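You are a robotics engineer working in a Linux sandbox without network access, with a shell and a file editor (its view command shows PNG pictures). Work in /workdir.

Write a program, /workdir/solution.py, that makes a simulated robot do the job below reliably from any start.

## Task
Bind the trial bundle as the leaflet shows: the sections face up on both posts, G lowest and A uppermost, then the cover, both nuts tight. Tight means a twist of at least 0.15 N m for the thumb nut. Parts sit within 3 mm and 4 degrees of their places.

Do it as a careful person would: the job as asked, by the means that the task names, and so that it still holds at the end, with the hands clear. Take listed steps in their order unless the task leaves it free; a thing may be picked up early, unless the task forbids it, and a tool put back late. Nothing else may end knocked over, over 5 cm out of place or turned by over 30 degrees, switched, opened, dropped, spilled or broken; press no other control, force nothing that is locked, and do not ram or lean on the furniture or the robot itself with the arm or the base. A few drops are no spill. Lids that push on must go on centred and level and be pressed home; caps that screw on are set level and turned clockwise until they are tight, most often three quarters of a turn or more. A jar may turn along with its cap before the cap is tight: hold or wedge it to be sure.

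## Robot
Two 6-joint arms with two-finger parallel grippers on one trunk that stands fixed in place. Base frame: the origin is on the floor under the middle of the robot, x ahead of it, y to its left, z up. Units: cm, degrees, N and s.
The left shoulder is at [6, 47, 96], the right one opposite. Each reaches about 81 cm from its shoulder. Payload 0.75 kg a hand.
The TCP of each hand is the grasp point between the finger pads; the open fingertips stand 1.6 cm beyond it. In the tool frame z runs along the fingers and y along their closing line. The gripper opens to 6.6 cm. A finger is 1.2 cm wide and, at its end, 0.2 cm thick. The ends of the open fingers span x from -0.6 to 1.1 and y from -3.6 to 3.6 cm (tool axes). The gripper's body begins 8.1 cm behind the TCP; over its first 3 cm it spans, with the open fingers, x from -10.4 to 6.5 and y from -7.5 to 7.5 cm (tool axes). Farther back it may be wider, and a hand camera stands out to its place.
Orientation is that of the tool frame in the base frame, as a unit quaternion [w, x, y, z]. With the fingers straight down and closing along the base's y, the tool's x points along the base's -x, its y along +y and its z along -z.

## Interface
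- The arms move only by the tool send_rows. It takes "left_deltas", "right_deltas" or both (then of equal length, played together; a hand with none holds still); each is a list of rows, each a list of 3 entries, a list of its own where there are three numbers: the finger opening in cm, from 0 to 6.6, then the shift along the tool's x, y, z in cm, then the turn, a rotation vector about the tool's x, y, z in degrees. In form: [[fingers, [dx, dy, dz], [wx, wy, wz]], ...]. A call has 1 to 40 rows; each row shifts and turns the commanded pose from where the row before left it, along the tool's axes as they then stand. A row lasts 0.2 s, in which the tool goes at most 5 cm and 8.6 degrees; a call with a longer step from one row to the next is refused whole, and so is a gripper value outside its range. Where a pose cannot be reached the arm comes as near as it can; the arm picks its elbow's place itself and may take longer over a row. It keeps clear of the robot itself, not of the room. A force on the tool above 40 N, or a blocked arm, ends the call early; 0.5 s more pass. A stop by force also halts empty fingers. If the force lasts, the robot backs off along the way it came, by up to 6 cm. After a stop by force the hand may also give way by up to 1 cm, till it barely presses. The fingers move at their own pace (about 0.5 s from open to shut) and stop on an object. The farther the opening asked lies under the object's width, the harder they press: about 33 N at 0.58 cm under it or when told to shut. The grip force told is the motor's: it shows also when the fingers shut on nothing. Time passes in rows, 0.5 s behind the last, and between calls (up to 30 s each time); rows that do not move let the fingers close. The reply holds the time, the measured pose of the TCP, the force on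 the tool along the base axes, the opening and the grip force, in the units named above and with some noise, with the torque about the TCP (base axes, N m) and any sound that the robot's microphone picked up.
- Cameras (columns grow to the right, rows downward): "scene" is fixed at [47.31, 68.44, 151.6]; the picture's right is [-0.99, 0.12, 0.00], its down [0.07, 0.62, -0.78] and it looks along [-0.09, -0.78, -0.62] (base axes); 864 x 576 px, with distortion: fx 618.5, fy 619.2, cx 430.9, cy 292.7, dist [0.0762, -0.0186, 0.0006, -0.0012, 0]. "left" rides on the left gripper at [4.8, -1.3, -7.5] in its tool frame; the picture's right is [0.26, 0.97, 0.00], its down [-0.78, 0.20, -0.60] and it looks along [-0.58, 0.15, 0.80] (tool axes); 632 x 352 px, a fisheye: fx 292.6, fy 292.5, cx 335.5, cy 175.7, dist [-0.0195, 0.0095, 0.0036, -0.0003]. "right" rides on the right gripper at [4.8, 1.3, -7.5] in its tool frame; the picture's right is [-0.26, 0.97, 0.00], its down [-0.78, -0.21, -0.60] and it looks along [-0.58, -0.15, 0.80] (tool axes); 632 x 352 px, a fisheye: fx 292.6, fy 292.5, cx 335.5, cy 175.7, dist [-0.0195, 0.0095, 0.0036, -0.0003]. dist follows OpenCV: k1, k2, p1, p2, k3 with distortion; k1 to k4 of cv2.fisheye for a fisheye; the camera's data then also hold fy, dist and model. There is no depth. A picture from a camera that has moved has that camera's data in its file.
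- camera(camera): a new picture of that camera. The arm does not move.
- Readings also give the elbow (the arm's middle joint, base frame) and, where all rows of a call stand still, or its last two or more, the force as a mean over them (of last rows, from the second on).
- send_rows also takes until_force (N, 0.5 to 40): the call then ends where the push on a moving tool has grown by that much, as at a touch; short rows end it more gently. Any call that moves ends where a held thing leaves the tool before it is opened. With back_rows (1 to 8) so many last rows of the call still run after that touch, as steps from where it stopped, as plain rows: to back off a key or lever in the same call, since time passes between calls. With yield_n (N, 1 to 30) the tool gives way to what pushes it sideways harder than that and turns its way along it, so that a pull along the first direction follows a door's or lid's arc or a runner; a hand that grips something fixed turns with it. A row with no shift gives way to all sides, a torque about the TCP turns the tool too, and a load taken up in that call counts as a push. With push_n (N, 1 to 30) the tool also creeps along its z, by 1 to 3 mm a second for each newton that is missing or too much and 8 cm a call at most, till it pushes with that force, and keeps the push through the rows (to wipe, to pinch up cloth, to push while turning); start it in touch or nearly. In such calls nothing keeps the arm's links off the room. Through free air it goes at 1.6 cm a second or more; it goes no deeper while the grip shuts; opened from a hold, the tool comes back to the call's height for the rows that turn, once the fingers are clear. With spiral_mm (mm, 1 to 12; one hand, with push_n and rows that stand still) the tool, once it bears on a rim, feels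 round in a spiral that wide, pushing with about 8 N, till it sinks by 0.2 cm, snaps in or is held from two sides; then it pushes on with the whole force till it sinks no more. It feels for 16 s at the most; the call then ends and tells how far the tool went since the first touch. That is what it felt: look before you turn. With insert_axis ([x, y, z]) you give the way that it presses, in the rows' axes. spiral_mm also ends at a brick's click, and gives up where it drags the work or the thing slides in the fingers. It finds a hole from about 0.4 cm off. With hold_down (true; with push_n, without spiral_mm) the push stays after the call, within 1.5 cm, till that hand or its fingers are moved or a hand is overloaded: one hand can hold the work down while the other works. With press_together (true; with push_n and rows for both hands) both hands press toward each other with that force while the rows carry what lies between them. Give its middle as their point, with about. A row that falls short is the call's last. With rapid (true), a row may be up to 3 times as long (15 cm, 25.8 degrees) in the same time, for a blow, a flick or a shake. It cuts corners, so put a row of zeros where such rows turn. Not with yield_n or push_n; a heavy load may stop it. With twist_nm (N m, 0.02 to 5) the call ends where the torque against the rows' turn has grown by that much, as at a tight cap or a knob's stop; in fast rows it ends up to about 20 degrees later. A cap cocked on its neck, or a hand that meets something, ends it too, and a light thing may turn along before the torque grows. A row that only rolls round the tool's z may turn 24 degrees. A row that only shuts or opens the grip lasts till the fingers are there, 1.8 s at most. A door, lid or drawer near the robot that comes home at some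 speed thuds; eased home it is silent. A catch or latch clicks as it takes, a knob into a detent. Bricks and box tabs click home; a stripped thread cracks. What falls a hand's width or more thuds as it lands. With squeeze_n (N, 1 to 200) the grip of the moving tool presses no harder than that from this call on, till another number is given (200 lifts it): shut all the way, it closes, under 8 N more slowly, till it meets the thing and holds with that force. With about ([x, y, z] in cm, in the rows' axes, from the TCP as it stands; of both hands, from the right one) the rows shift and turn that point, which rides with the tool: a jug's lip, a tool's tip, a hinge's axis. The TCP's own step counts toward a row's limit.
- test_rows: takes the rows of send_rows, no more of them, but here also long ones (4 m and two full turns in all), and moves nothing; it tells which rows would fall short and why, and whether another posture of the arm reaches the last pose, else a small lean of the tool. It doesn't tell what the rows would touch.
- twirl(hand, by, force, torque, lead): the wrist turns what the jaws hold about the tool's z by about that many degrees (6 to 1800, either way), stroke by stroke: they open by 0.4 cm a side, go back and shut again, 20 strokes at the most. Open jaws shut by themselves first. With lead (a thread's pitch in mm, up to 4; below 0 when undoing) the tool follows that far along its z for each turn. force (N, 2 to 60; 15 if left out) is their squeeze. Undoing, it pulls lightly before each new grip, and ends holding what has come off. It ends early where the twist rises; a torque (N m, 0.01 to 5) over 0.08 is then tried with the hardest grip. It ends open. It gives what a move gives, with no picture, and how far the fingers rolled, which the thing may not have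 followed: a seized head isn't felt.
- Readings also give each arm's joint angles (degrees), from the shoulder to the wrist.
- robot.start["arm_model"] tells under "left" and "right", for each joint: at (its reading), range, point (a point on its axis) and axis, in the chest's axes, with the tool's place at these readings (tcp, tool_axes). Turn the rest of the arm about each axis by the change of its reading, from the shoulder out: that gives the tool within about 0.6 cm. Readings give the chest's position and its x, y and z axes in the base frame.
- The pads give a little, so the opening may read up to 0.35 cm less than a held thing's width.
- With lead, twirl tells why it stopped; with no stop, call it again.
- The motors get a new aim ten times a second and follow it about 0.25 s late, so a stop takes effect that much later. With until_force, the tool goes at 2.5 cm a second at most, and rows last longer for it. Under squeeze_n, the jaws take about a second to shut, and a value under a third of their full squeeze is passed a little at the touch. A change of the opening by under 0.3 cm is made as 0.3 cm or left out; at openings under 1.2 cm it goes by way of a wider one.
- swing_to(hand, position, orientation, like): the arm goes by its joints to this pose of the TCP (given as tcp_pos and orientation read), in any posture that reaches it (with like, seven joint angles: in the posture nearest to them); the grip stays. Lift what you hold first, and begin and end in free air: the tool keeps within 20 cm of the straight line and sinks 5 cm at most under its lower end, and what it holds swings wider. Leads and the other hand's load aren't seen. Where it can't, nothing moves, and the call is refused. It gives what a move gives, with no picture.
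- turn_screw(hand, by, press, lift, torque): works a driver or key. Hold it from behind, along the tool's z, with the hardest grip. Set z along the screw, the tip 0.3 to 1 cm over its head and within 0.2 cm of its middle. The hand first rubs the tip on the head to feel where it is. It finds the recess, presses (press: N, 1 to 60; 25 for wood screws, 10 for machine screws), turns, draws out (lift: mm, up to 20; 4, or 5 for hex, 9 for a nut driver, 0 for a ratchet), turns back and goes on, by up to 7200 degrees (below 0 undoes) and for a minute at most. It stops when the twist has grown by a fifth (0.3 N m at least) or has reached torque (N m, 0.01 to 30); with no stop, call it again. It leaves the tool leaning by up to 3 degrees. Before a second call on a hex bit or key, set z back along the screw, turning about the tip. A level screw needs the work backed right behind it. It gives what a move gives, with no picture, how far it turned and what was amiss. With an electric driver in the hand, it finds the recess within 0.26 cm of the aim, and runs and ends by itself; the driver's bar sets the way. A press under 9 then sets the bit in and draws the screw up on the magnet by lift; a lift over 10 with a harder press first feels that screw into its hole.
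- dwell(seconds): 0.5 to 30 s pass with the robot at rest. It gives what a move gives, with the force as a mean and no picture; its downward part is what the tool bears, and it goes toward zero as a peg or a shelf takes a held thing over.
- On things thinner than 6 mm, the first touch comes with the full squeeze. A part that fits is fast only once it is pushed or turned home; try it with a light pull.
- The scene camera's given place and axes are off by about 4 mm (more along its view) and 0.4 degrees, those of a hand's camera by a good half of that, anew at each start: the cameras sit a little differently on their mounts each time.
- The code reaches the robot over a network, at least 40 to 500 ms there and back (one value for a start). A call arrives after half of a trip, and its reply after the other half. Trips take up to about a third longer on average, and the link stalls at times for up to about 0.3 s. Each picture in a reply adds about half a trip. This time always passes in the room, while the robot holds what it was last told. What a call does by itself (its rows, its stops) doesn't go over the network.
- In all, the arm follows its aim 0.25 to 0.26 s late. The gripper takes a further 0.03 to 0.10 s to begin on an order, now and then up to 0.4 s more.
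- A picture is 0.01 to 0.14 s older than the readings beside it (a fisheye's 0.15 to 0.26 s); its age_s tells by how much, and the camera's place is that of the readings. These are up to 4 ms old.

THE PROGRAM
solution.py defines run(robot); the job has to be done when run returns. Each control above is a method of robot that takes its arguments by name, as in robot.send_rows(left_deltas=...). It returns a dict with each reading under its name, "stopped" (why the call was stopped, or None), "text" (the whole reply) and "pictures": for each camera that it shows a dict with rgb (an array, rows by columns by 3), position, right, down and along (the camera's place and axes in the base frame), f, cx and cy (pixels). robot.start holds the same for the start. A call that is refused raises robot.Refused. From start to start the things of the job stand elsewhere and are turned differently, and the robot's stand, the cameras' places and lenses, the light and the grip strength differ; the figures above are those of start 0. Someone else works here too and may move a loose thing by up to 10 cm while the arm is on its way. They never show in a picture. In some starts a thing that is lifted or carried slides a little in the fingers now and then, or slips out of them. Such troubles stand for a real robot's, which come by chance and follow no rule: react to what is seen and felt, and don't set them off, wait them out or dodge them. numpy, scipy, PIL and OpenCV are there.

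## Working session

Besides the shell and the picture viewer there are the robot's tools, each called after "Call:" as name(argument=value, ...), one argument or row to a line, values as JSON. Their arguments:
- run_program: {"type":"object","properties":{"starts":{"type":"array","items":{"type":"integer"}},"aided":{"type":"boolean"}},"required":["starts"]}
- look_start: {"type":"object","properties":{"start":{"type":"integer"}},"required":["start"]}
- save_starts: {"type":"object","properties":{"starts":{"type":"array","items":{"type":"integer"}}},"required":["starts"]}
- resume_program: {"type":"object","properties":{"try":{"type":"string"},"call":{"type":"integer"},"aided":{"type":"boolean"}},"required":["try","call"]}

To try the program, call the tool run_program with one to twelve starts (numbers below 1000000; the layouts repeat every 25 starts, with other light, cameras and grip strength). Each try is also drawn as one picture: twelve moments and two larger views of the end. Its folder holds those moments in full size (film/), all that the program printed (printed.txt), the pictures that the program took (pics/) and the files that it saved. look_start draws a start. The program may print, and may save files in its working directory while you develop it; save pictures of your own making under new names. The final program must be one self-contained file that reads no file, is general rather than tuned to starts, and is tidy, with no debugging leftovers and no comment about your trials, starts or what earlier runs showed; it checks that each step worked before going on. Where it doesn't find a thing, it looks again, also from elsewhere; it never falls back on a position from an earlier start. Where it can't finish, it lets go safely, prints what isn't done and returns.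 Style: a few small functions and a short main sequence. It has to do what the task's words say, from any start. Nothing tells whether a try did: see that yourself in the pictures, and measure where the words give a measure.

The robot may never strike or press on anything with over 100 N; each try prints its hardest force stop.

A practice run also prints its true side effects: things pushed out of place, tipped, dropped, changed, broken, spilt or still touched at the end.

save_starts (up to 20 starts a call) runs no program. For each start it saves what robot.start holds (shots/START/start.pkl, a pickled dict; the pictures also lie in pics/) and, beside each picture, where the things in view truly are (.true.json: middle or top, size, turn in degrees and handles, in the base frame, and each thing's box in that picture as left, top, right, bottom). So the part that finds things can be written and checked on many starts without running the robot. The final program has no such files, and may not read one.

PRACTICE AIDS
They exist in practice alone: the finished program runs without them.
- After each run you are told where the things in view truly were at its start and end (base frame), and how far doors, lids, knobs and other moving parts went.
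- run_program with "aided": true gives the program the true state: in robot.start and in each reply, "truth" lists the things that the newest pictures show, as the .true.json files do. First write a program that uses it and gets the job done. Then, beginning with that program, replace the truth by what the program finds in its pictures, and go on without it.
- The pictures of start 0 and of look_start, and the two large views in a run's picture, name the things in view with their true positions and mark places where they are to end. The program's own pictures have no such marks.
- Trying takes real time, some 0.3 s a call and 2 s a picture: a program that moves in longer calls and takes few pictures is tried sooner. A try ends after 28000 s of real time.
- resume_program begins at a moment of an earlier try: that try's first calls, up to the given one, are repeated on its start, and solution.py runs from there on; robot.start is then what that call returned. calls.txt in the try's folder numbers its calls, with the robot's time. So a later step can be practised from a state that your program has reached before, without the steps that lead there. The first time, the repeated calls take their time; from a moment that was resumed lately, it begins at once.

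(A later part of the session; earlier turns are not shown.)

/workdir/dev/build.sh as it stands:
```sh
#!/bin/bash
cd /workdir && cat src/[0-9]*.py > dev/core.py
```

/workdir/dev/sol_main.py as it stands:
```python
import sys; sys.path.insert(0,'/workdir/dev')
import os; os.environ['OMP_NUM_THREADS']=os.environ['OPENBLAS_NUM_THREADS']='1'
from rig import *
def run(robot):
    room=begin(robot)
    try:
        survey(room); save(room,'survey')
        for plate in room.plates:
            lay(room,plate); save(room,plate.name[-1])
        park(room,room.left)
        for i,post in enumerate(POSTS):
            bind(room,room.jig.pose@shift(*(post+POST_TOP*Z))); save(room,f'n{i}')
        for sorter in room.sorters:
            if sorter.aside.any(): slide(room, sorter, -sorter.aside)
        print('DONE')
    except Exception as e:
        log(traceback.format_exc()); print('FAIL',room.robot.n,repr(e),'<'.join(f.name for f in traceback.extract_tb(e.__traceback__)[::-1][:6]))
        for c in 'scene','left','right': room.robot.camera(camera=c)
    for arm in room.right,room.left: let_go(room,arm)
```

```bash
cd /workdir && cat src/80_nuts.py src/90_main.py; cat dev/rig.py
```

```text
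# ---------------------------------------------------------------- the nuts

NUT_OPENING = 3.5
TIGHT = .15  # N m
RUN_DOWN = 1950  # a nut turns freely by at least so many degrees before it meets the cover
KEPT_OUT = Body([box((-40, 18.6), (-90, 90), (78, 84.2))])
LOOKOUTS = [[(-20, -14), (-19, 0), (-20, 14)], [(-14, -16), (-6, -16), (1, -16)], [(-14, 16), (-6, 16), (1, 16)],
            [(-16, -8), (-16, 0), (-16, 8)], [(-28, -12), (-28, 0), (-28, 12)], [(-25, -25), (-10, -25)], [(-25, 25), (-10, 25)]]


def pinch(yaw, tilt, roll=0.):
    """The tool on a standing nut, turned about the nut's axis and leaning, with its tips just off the ground."""
    lean = np.radians(tilt)
    height = .35 + .55 * np.cos(lean) + .7 * abs(np.sin(lean))
    return shift(z=height) @ turn(z=yaw) @ turn(x=roll) @ turn(y=180 + tilt) @ shift(z=-1.05)


def effort(arm, joints):
    """A cost for fine work, which a stretched arm does badly."""
    return arm.strain(joints) + ((52 - joints[..., 2]) / 14).clip(0) ** 2


def room_around(room, arm, tools):
    """How far a hand at these poses stays from all but the ground under its fingertips, and how far it is read
    to stay from the zone round the stand that the controller keeps it out of."""
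    joints = arm.solve(tools).reshape(-1, 6)
    others = [body for body in room.obstacles(arm) if body is not room.table and body.pose is not room.jig.pose]
    hand = outline(gripper(NUT_OPENING))
    upper = place(tools.reshape(-1, 4, 4), hand[hand[:, 2] < -2])
    read = place(links(arm.shoulder, arm.side, joints - arm.errors[:6])[2], hand)
    clear = np.c_[gaps(arm, joints, others, NUT_OPENING), distances(upper, [room.table, room.bundle()]), distances(read, [KEPT_OUT])]
    return clear.min(-1).reshape(tools.shape[:-2])


def spot_nuts(room, view):
    """Nuts at the places, on the table or on the cover, where the picture shows small brass discs."""
    xs, ys = np.arange(-38, 9, .25), spread(42, .25)
    feet = grid(xs, ys, [TABLE - BOARD])
    feet[(abs(feet[:, 0] + 6.2) < 7.7) & (abs(feet[:, 1]) < 10.8), 2] = room.height
    feet = place(room.jig.pose, feet).reshape(len(xs), len(ys), 3)
    points = feet + .8 * Z
    sight = unit(points - view.pose[:3, 3])
    side = unit(np.cross(Z, sight))
    ways = [np.cos(angle) * side + np.sin(angle) * np.cross(sight, side) for angle in np.radians(np.arange(0, 360, 45))]
    red, green, blue = cv2.split(cv2.GaussianBlur(view.rgb, (0, 0), 1))
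    brass = (9 * (3 * green - red - 2 * blue) / (red + green + blue + .03) - 1.25).clip(0, 1)
    inside, around = (np.mean([sample(brass, view.project(points + radius * way)) for way in ways], axis=0) for radius in (.6, 1.7))
    score = cv2.GaussianBlur(inside - 1.3 * around, (0, 0), 1)
    peaks = np.flatnonzero((score == cv2.dilate(score, np.ones((13, 13)))) & (score > .2))
    peaks = peaks[np.argsort(-score.flat[peaks])]
    feet, points, sight = (each.reshape(-1, 3)[peaks] for each in (feet, points, sight))
    screens = [room.bundle(), *room.sorters, *room.furniture()]
    taken = [Nut(room.jig.pose @ shift(*post + z * Z)) for post in POSTS for z in (room.height, POST_TOP - .5)]
    shown = view.sees(points, screens) & view.clear(points + 5 * sight, taken) if len(peaks) else []
    print("spots", score.flat[peaks][shown], feet[shown].ravel())
    return [Nut(shift(*foot)) for foot in feet[shown]]


def see_nut(room, view, nut, doubt, motions=(np.eye(4),)):
    """Fit a nut to a picture, starting after each of these motions, of which the first is the likeliest.
    Tell whether the best fit is good."""
    tries, screens = [Nut(motion @ nut.pose) for motion in motions], [room.bundle(), room.stand, *room.sorters]
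    mets = [fit(view, [each], {each: doubt}, screens, (8, 6, 4, 3, 2, 2))[0] for each in tries]
    best = np.argmax([2 * found - shown - 5 * (i > 0) for i, (found, shown) in enumerate(mets)])
    print("nut", best, mets[best], tries[best].pose[:3, 3], tries[best].pose[:3, 2])
    if matched(mets[best], 16, .6):
        nut.pose = tries[best].pose
    return matched(mets[best], 16, .6)


def nuts_in(room, view):
    """The loose nuts that a picture shows."""
    nearby = shift(*grid(*[(0, -.4, .4, -.8, .8)] * 2).T)
    return [nut for nut in spot_nuts(room, view)[:4] if see_nut(room, view, nut, within((.6, .6, .15), .5), nearby)]


def find_nut(room):
    arm, tried = room.right, []
    park(room, room.left)
    arm.grip(6.6)
    for spots in LOOKOUTS * 2:
        ghosts = [Nut(room.jig.pose @ shift(x, y, TABLE - BOARD)) for x, y in spots]
        screens = [room.bundle(), room.stand, *room.sorters]
        tried.append(viewpoint(room, arm, ghosts, 24, tried, screens=screens, cone=50))
        travel(room, arm, tried[-1])
        view = arm.look()
        if register(room, exact := copy(view), 3, room.bound):
            arm.calibrate(view := exact)
        if nuts := nuts_in(room, view):
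            return nuts[0]
    raise Unfinished("a nut is not found")


def placings(arm, tools, frame):
    """For each way of holding a nut: the best turn at which to bring it to that frame, and what this costs."""
    frames = frame @ turn(z=np.arange(0, 360, 15))
    joints = arm.solve(frames[:, None] @ tools)
    costs = effort(arm, joints) + abs(joints[..., 5]) / 300
    return frames[costs.argmin(0)], costs.min(0)


def plan_pinch(room, arm, nut, post):
    """The pose of an arm's tool on a loose nut that leaves most room and, if it can, also suits the post; and its cost."""
    random, most = np.random.default_rng(0), np.array([np.inf, 52, 10])
    cases = random.uniform([0, -50, -10], [360, 50, 10], (2500, 3)) * np.c_[np.ones((2500, 2)), random.random(2500) ** 3]
    for scale in 6, 3, 1.5, .7, 0:
        tools = pinch(*cases.T)
        poses = nut.pose @ tools @ APPROACH
        clear = room_around(room, arm, poses).min(0)
        costs = (effort(arm, arm.solve(poses)).max(0) + 2 * (1.8 - clear).clip(0) ** 2 - 20 * clear.clip(None, 0)
                 + abs(cases[:, 2]) / 6 + abs(cases[:, 1]) / 60
                 + (placings(arm, tools, post)[1].clip(0, 1.5) if arm is room.right else 2.5))
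        best = np.argsort(costs)[:30]
        cases = np.r_[cases[best], cases[best].repeat(10, 0) + random.normal(0, scale, (300, 3))].clip(-most, most)
    print("pinch", arm.hand, cases[0], clear[best[0]], costs[best[0]], arm.solve(poses[0, best[0]]))
    return costs[best[0]], arm, tools[best[0]]


def squared(tool, nut):
    """How a nut lies in the hand once the pads have centred it and squared it up."""
    seen = inv(tool) @ nut.pose @ shift(z=.85)
    return shift(seen[0, 3], 0, seen[2, 3]) @ turn(y=np.degrees(np.arctan2(seen[0, 2], seen[2, 2]))) @ shift(z=-.85)


def slide(room, sorter, way):
    """Take an empty sorter by the walls of a middle slot and slide it along the table."""
    arm = room.left if sorter.pose[1, 3] > room.jig.pose[1, 3] else room.right
    slot, yaw, tilt = grid((-2.75, 2.75), (0, 180), spread(30, 10)).T
    tools = sorter.pose @ shift(0, slot, 3.2) @ pinch(yaw, tilt)
    tool = tools[np.argmin(effort(arm, arm.solve(np.array([tools, shift(*way) @ tools]))).sum(0) + abs(tilt) / 60)]
    park(room, room.other(arm))
    travel(room, arm, arm.solve(tool @ APPROACH[-1, 0]))
    arm.grip(4.4)
    arm.close_in(tool, 2, .4)
    arm.grip(0, 15)
    print("slide", arm.width, way)
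    if arm.width > 1:
        arm.glide(shift(*way + .2 * Z) @ tool, .3)
        sorter.move(shift(*way))
        sorter.aside = sorter.aside + way
    arm.grip(4.4)
    arm.glide(arm.tool @ APPROACH[-1, 0])
    park(room, arm)


def choose_pinch(room, nut, post):
    """The arm that takes a nut and its tool's pose on it: the right one, unless the left gets at it much better.
    A sorter that is in the way of both is slid aside."""
    for _ in range(3):
        plans = [plan_pinch(room, room.right, nut, post)]
        if plans[0][0] > 4:
            park(room, room.right)
            plans.append(plan_pinch(room, room.left, nut, post))
        cost, arm, tool = min(plans, key=lambda plan: plan[0])
        near = [sorter for sorter in room.sorters if distances(nut.pose[None, :3, 3], [sorter]) < 8 and not sorter.aside.any()]
        if cost < 8 or not near:
            break
        slide(room, near[0], 8 * unit((near[0].pose - nut.pose)[:3, 3] * [1, 1, 0]))
    if cost > 40:
        raise Unfinished("no hand can get at a nut")
    park(room, room.other(arm))
    return arm, tool


def pick_nut(room, nut, post):
    """Take a nut up, from its last known place if there is one; give the arm and the pose of its tool on the nut."""
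    for attempt in range(8):
        nut = nut or find_nut(room)
        (arm, tool), aimed = choose_pinch(room, nut, post), nut.pose[:3, 3]
        travel(room, arm, arm.solve(nut.pose @ tool @ APPROACH[-1, 0]))
        arm.grip(NUT_OPENING)
        nut = min(nuts_in(room, arm.look()), key=lambda seen: norm(seen.pose[:3, 3] - aimed), default=None)
        if not nut or norm(nut.pose[:3, 3] - aimed) > 1.5:
            continue
        nut.pose = shift(*nut.pose[:3, 3])
        if arm.close_in(nut.pose @ tool, 1.5) < .35 + .1 * attempt:
            arm.grip(0)
        print("grip", arm.width, twist(inv(nut.pose @ tool) @ arm.tool))
        if abs(arm.width - 2 * NUT_RADIUS) < .4:
            arm.held, arm.in_hand = nut, squared(arm.tool, nut)
        else:
            arm.grip(NUT_OPENING)
        with suppress(Dropped):
            arm.glide(shift(z=.5) @ arm.tool @ APPROACH[-1, 0], .4)
        if arm.held:
            return arm, tool
    raise Unfinished("a nut can't be taken up")


def see_held_nut(room, arm, view):
    doubt = within((.15, .1, .15), (2, 6, .1), .85 * Z)
    slips = about(arm.tool @ shift(z=1.05), (0, -.35, .35), [0], (0, -.35, .35), [0], (0, -12, 12, -24, 24), [0])
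    if not see_nut(room, view, arm.held, doubt, slips):
        return False
    arm.in_hand = inv(arm.tool) @ arm.held.pose
    return True


def release_nut(arm):
    arm.held = None
    arm.grip(NUT_OPENING)
    arm.glide(arm.tool @ APPROACH[-1, 0])


def resting_place(room, arm):
    """Where a hand can stand its nut so that the right one gets at it with ease: on the cover or before the jig."""
    spots = [[-8, 0, room.height]] if arm is room.right else grid((-28, -25, -22), spread(21, 3), [TABLE - BOARD])
    frames = (room.jig.pose @ shift(*np.transpose(spots))[:, None] @ turn(z=np.arange(0, 360, 15))).reshape(-1, 4, 4)
    tools, crowding = frames @ inv(arm.in_hand), [room.stand, *room.sorters]
    costs = effort(arm, arm.solve(tools)) + (2 - room_around(room, arm, tools)).clip(0) ** 2
    costs += (9 - distances(frames[:, None, :3, 3] + 5 * Z, crowding).min(-1)).clip(0) / 2
    return frames[np.argmin(costs + norm(frames[:, :3, 3] - room.right.shoulder[:3, 3], axis=1) / 20)]


def rest_nut(room, arm):
    """Stand the held nut down, to take it anew from there."""
    nut, frame = arm.held, resting_place(room, arm)
    travel(room, arm, arm.solve(shift(z=3) @ frame @ inv(arm.in_hand)))
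    see_held_nut(room, arm, arm.look())
    arm.settle(shift(z=.3) @ frame @ inv(arm.in_hand), .4, point=arm.in_hand[:3, 3])
    arm.glide(shift(z=frame[2, 3] - .1 - nut.pose[2, 3]) @ arm.tool, .07)
    release_nut(arm)
    park(room, room.left)
    return Nut(shift(*frame[:3, 3]))


def sight_post(room, view, post, others):
    """Where a post's tip is for the right arm, from a picture of its own camera."""
    tries = []
    for start in shift(*grid((0, -.6, .6), (0, -.6, .6)).T):
        moved, cover, posts = copy(view), copy(room.stack[-1]), copy(room.posts)
        moved.pose = start @ view.pose
        free = {moved: within(.5, 1, place(inv(view.pose), post[:3, 3])), cover: within((.1, .1, .03), .3), posts: within((.1, .1, .01), .2)}
        met = fit(moved, [cover, posts, room.jig], free, [*others, *room.bound], (14, 14, 10, 8, 6, 4, 3, 2))
        seen = place(view.pose @ inv(moved.pose) @ posts.pose @ inv(room.posts.pose), post[:3, 3])
        tries.append(((1, 3, 0) @ met @ (2, -1), seen))
        if matched(met[0], 40, .65) and matched(met[1], 10, .75):
            break
    print("post", len(tries), met.ravel(), max(tries, key=lambda entry: entry[0])[1] - post[:3, 3])
    return max(tries, key=lambda entry: entry[0])[1]


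def seat_nut(room, post):
    """Put the held nut on a post by sight and let go of it; tell whether it went on."""
    arm, nut = room.right, room.right.held
    frame = placings(arm, inv(arm.in_hand)[None], post)[0][0]
    aside = unit((frame @ inv(arm.in_hand))[:3, 0] * [-1, -1, 0])
    for attempt in range(3):
        travel(room, arm, arm.solve(shift(z=4) @ frame @ inv(arm.in_hand)))
        arm.glide(shift(*(aside + Z)) @ frame @ inv(arm.in_hand))
        view = arm.look()
        if not see_held_nut(room, arm, view) or (attempt and nut.pose[2, 2] < np.cos(np.radians(7))):
            break
        tip = sight_post(room, view, post, [nut])
        arm.settle(pose(frame[:3, :3], tip + .45 * Z) @ inv(arm.in_hand), .07, point=arm.in_hand[:3, 3])
        arm.glide(shift(z=tip[2] - .8 - nut.pose[2, 3]) @ arm.tool, .07)
        arm.rub_down(8)
        seen = see_held_nut(room, arm, arm.look())
        off = nut.pose[:3, 3] - tip
        print("seat", off)
        if seen and off[2] < -.4 and norm(off[:2]) < .9:
            release_nut(arm)
            return True
        arm.glide(shift(z=2) @ arm.tool, .2)
    return False


def plan_strokes(room, foot):
    """The tool's poses on a nut, 5 degrees apart, in the longest clockwise stroke that needs little lean."""
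    arm, yaws, best = room.right, np.arange(720, 0, -5), (0,)
    for tilt in np.arange(0, -45, -4):
        tools = foot @ pinch(yaws, tilt)
        good = (effort(arm, arm.solve(tools)) < .5) & (room_around(room, arm, tools) > 1.2)
        for run in np.split(np.arange(len(yaws)), np.flatnonzero(np.diff(good)) + 1):
            if good[run[0]] and min(len(run), 60) + tilt / 5 > best[0]:
                best = min(len(run), 60) + tilt / 5, pinch(yaws[run[:60]], tilt)
                plan = tilt, yaws[run[:60]][[0, -1]]  # dbg
    if not best[0]:
        raise Unfinished("the right hand can't turn a nut on its post")
    print("strokes", *plan)
    return best[1]


def stroke(arm, tools, careful_from):
    """Turn the gripped nut through these poses; from the given one on in short steps, till it is well tight or the
    pads slip. Give how many poses were passed, the greatest twist felt, and whether the pads slipped."""
    done, felt, narrowest, across = 0, 0, arm.width, (inv(tools[0]) @ arm.tool)[0, 3]
    while done < len(tools) - 1:
        path = tools[done + 1:max(done + 3, careful_from) + 1]
        went, done = arm.follow(arm.solve(path)), done + len(path)
        felt = max(felt, now := arm.reply["right_torque"] @ arm.told[:3, 2] / arm.told[2, 2])
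        drift, narrowest = (inv(tools[done]) @ arm.tool)[0, 3] - across, min(narrowest, arm.width)
        slipped = not went or abs(drift) > .55 or arm.width > narrowest + .08 or arm.width < 1.92
        LOG.append(f"{5 * done}:{now:.2f}/{drift:.1f}/{arm.width}")
        if slipped or felt > well_tight(tools[0]):
            break
    return done, felt, slipped


def well_tight(tool):
    """The twist to be felt on a tight nut: more with a leaning tool, which also feels other loads."""
    return 2 * TIGHT + .1 * norm(tool[:2, 2])


def find_on_post(room, post, tool, turned):
    """Look at the nut on a post, turned on by so many degrees; give where it will stand once it is tight, or None."""
    arm, sunk = room.right, .45 * min(1, turned / RUN_DOWN)
    nut = Nut(shift(z=-.65 - sunk) @ post)
    travel(room, arm, arm.solve(shift(z=2.8) @ post @ tool))
    arm.glide(shift(z=.8) @ post @ tool)
    if see_nut(room, arm.look(), nut, within(.4, .5), shift(*grid((0, -.4, .4), (0, -.4, .4)).T)):
        return shift(*nut.pose[:3, 3] - (.45 - sunk) * Z)


def screw_down(room, post):
    """Turn a nut clockwise, stroke by stroke, till it is well tight or the hardest grip can do no more,
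    and a new grip soon finds the same. Tell whether it got tight."""
    arm, seat, turned, tight = room.right, shift(z=room.height - POST_TOP) @ post, 0, False
    tools = plan_strokes(room, seat)
    for _ in range(4):
        foot = find_on_post(room, post, tools[0], turned)
        while foot is not None and turned < 2 * RUN_DOWN:
            arm.settle(foot @ tools[0], .25)
            arm.grip(0)
            if abs(arm.width - 2 * NUT_RADIUS) > .4:
                break
            done, felt, slipped = stroke(arm, foot @ tools, 0 if tight else (RUN_DOWN - turned) // 5)
            turned += 5 * done
            was_tight, tight = tight, felt > (TIGHT if slipped else well_tight(tools[0]))
            print("stroke", turned, *LOG, "SLIP" * bool(slipped))
            LOG.clear()
            if tight and was_tight and 5 * done <= 90 and turned > RUN_DOWN:
                room.bound.append(Nut(seat))
                release_nut(arm)
                return True
            arm.grip(NUT_OPENING)
            arm.follow(arm.solve(shift(z=1.5) @ foot @ tools[done::-1]))
        release_nut(arm)
    return False


def bind(room, post):
    """Put a nut on the post whose tip has this pose, and tighten it."""
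    nut = None
    for _ in range(8):
        try:
            arm, tool = pick_nut(room, nut, post)
            handy = abs(tool[2, 1]) < .07 and tool[2, 2] < -.85 and placings(arm, tool[None], post)[1][0] < 1.5
            if not (arm is room.right and (nut or handy) and seat_nut(room, post)):
                nut = rest_nut(room, arm)
            elif screw_down(room, post):
                return
            else:
                nut = None
        except Dropped:
            nut = None
    raise Unfinished("a nut is not tight")


# ---------------------------------------------------------------- the job

def let_go(room, arm):
    """Lower what the hand still holds till it rests on something, and draw the hand back."""
    with suppress(Unfinished):
        if arm.held:
            arm.follow(arm.solve(between(arm.tool, shift(z=TABLE - arm.tool[2, 3]) @ arm.tool, 12)), .15, until_force=12)
            arm.glide(shift(z=1.5) @ arm.tool)
    arm.held = None
    arm.grip(max(arm.opening, NUT_OPENING))
    arm.glide(arm.tool @ APPROACH[-1, 0])
    with suppress(Unfinished):
        park(room, arm)


def run(robot):
    room = Room(robot)
    try:
        survey(room)
        for plate in room.plates:
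            lay(room, plate)
        park(room, room.left)
        for post in POSTS:
            bind(room, room.jig.pose @ shift(*post + POST_TOP * Z))
        for sorter in room.sorters:
            if sorter.aside.any():
                slide(room, sorter, -sorter.aside)
        print("The bundle is bound.")
    except (Unfinished, robot.Refused) as reason:
        left_over = [plate.name for plate in room.plates if plate not in room.stack] + ["a nut"] * (2 - len(room.bound))
        print(f"Stopped, as {reason}. Not in place: {', '.join(left_over)}.")
    for arm in room.right, room.left:
        with suppress(robot.Refused):
            let_go(room, arm)
"""dev harness: checkpoints, timing, view log"""
from d2 import *
import time, os, traceback, gzip, copy as _copy
ROOM=[None]
def log(*a):
    if not ROOM[0]: return print(*a)
    with open('log.txt','a') as o: print(*a,file=o)
class Spy:
    """counts calls so that checkpoints can be resumed"""
    def __init__(s,robot): s._r=robot; s.n=0; s.start=robot.start; s.Refused=robot.Refused; s.truth=robot.start.get('truth')
    def __getattr__(s,k):
        f=getattr(s._r,k)
        def g(**kw):
            s.n+=1; r=f(**kw)
            if r.get('truth'): s.truth=r['truth']
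            if r.get('stopped') and 'spiral_mm' in kw: log('  RUB',s.n,r['stopped'][30:70],r['text'].split('first touch:')[-1][:22].strip())
            elif r.get('stopped'): print('  STOP',s.n,k,r['stopped'][:70]); log('  STOP',s.n,k,r['stopped'],[(t['name'][:9],t['centre'],t['tilt']) for t in s.truth or []])
            if 'heard' in r.get('text','') or 'sound' in r.get('text',''): log('  SOUND',s.n,[l for l in r['text'].split('\n') if 'heard' in l or 'sound' in l])
            with open('replies.txt','a') as o: o.write(f'#{s.n} {sys._getframe(1).f_code.co_name}<{sys._getframe(2).f_code.co_name}<{sys._getframe(3).f_code.co_name} {k} {({a:(len(b) if "deltas" in a else b) for a,b in kw.items()})}\n{r.get("text")}\n')
            return r
        return g
def bare(room,f):
    r=room.robot; keep=[(a,a.reply) for a in(room.left,room.right)]
    room.robot=room.left.robot=room.right.robot=None
    for a,rep in keep: a.reply={k:v for k,v in rep.items() if k!='pictures'}
    try: f(r)
    finally: room.robot=room.left.robot=room.right.robot=r
def save(room,tag):
    bare(room,lambda r:pickle.dump((room,r.n,r.start),open(f'ck_{tag}.pkl','wb')))
    log(f'== {tag} at call {room.robot.n} cpu {time.process_time():.0f}')
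def begin(robot):
    ROOM[0]=Room(Spy(robot)); return ROOM[0]
def load(robot,path):
    room,n,start=pickle.load(open('/workdir/'+path,'rb')); r=Spy(robot); r.n=n; r.start=start; room.robot=room.left.robot=room.right.robot=r; ROOM[0]=room
    room.stand=Room(r).stand; [a.__dict__.setdefault('adrift',False) for a in(room.left,room.right)]; room.__dict__.setdefault('bound',[])
    return room
_look=core.Arm.look
def look(arm):
    v=_look(arm); room=ROOM[0]
    bare(room,lambda r:pickle.dump((room,arm.hand,v.lens,v.fingers,v.pose,v.read,r.truth),open(f'look{r.n:03d}.pkl','wb')))
    return v
core.Arm.look=look
def relook(path):
    room,hand,lens,fingers,p,read,truth=pickle.load(open('/workdir/'+path,'rb')); v=View(lens,fingers); v.pose,v.read=p,read
    return room,getattr(room,hand),v,truth
_fit=core.fit
def logged(view,shown,free,others=(),*a):
    met=_fit(view,shown,free,others,*a); views=[view]
    if ROOM[0] and sys._getframe(1).f_code.co_name!='see_nut': cv2.imwrite(f'fit{ROOM[0].robot.n:03d}_{sys._getframe(1).f_code.co_name}.jpg',overlay(views[0],shown,others,scale=1.5 if views[0].fingers else 1),[cv2.IMWRITE_JPEG_QUALITY,88])
    return met
core.fit=logged
NAMES=dict(zip(['costs','exhibits','letters','reports','statements','orders','pleadings','front'],[e[0] for e in STACK]))
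def true_of(name):
    T=ROOM[0].robot.truth if ROOM[0] else None
    for t in T or []:
        n=t['name'].split()[0]
        if NAMES.get(n,n)==name: return t
def true_holes(plate):
    t,b=true_of(plate.name),true_of('back')
    if not(t and b): return ''
    a=np.radians(t['yaw']+90); L=(6.2 if plate.name=='cover' else 6.9); k=np.radians(t['tilt'])
    d=np.array(t['centre'])+L*np.array([np.cos(a)*np.cos(k),np.sin(a),-np.sin(k)])-b['centre']-[6.2,0,2.7+plate.thickness/2]
    return f"true {d} yaw {t['yaw']+90:.0f} tilt {t['tilt']}"
QUIET=['settle']
def true_nuts():
    return ' '.join(f"T{t['centre'][:2]}{t['foot_top_z']} y{t['yaw']:.0f} t{t['tilt']}" for t in (ROOM[0].robot.truth if ROOM[0] else None) or [] if t['name'].startswith('thumb') and norm(np.array(t['centre'])-ROOM[0].right.tool[:3,3])<7)
def _print(*a,**k):
    if a[0] in QUIET:
        with open('quiet.txt','a') as o: print(ROOM[0].robot.n,*a,file=o)
        return
    if a[0]=='held' and a[4]==1 and abs(a[3][:3]).max()<.5 and abs(a[3][3:]).max()<2.5 and a[2][0]>.7*a[2][1]: return
    if a[0] in('holes','lies'):
        p=[p for p in ROOM[0].plates if p not in ROOM[0].stack][0]; a=(*a,true_holes(p))
    if a[0] in('nut','over','down','seat','stroke'): a=(*a,true_nuts())
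    log(ROOM[0].robot.n if ROOM[0] else '',*a)
core.print=_print
```

```bash
cd /workdir && dev/build.sh && cp dev/sol_main.py solution.py && cat dev/f.sh dev/r.sh && cat dev/tq2.py dev/drops.py | head -60
```

```text
#!/bin/bash
# f.sh run start : compact log
grep -v '^  File\|^    \|Traceback\|^$\|^core' /workdir/runs/$1_start$2/log.txt | tr -s ' ' | sed 's/\[ /[/g; s/ \]/]/g' | sed -E 's/^([0-9]+ stroke [0-9]+) .* ([0-9]+:[^ ]+ (SLIP )?T.*)/\1 \2/; s/(\.[0-9]{2})[0-9]+/\1/g' | cut -c1-${3:-130}
#!/bin/bash
# r.sh run start from to [hand] : compact replies
H=${5:-right}
awk -v a=$3 -v b=$4 '/^#[0-9]+ /{n=substr($1,2)+0; p=(n>=a&&n<=b)} p' /workdir/runs/$1_start$2/replies.txt | grep -v "^clock\|^chest\|_elbow\|_orientation\|_torque\|_grasp" | grep -v "^$([ $H = right ] && echo left || echo right)_" | tr '\n' ' ' | sed "s/#/\n#/g; s/send<//g; s/send_rows//g; s/${H}_//g; s/wrist_force/F/g; s/gripper_width/w/g; s/joint angles/J/g; s/tcp_pos/p/g; s/, / /g; s/'//g" | cut -c1-${6:-200}; echo
"""true total turn per nut"""
import sys,re,glob,numpy as np
for d in sorted(sum((glob.glob(f'/workdir/runs/{r}_start*') for r in sys.argv[1:]),[])):
    groups=[];y0=None
    for l in open(d+'/log.txt'):
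        m=re.search(r'T(\[.*?\])(\[.*?\]) y(\S+)',l)
        if ' seat ' in l and m: y0=float(m[3]); z0=m[2]
        if ' strokes ' in l: groups.append([l.split()[2],y0])
        if ' stroke ' in l and groups: groups[-1].append(l)
    for tilt,y,*L in groups:
        if len(L)<3 or y is None: continue
        tot=0;last=0;hist=[]
        for l in L:
            t=int(l.split()[2]); ms=re.findall(r'T(\[.*?\])(\[.*?\]) y(\S+)',l)
            ms=[m for m in ms if abs(float(m[1][1:5])-84.6)<.5]
            if not ms or 'SLIP' in l and len(ms)>1: hist.append('?'); continue
            if len(ms)>1: ms=[min(ms,key=lambda m:abs(((y-float(m[2]))-(t-last-12)+180)%360-180))]
            dy=((y-float(ms[0][2]))-(t-last-12)+180)%360-180+(t-last-12)
            tot+=dy; y=float(ms[0][2]); last=t; v=[float(x) for x in re.findall(r'\d+:(\S+?)/',l)]
            hist.append(f"{tot:.0f}:{max(v):.2f}{'S'*('SLIP' in l)}")
        print(d[14:],'tilt',tilt,*hist[-5:])
import sys,re,glob
for d in sorted(sum((glob.glob(f'/workdir/runs/{r}_start*') for r in sys.argv[1:]),[])):
    try: B=re.split(r'\n(?=#\d+ )',open(d+'/replies.txt').read())
    except: continue
    log=open(d+'/log.txt').read()
    for i,b in enumerate(B):
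        if 'left the tool' in b:
            h=re.search(r'\((\w+) hand\)',b)[1]; w=re.search(h+r'_gripper_width: (\S+)',b)[1]; n=int(b[1:].split()[0])
            if float(w)>.1: continue
            j=max(k for k in range(i) if '<grip<' in B[k][:20]); t=lambda b:float(re.search(r'clock: (\S+)',b)[1]); p=lambda b:re.search(h+r'_tcp_pos: (.*)',b)[1]
            st=re.search(rf'STOP {n} .*',log); nuts=re.findall(r"'thumb nut', (\[.*?\], \d+)",st[0]) if st else ''
            print(d[14:],n,h,B[j].split()[1][10:],b.split()[1][12:],'dt %.1f'%(t(b)-t(B[j])),p(B[j]),p(b),nuts if 'nut' in B[j][:40] else '')
```

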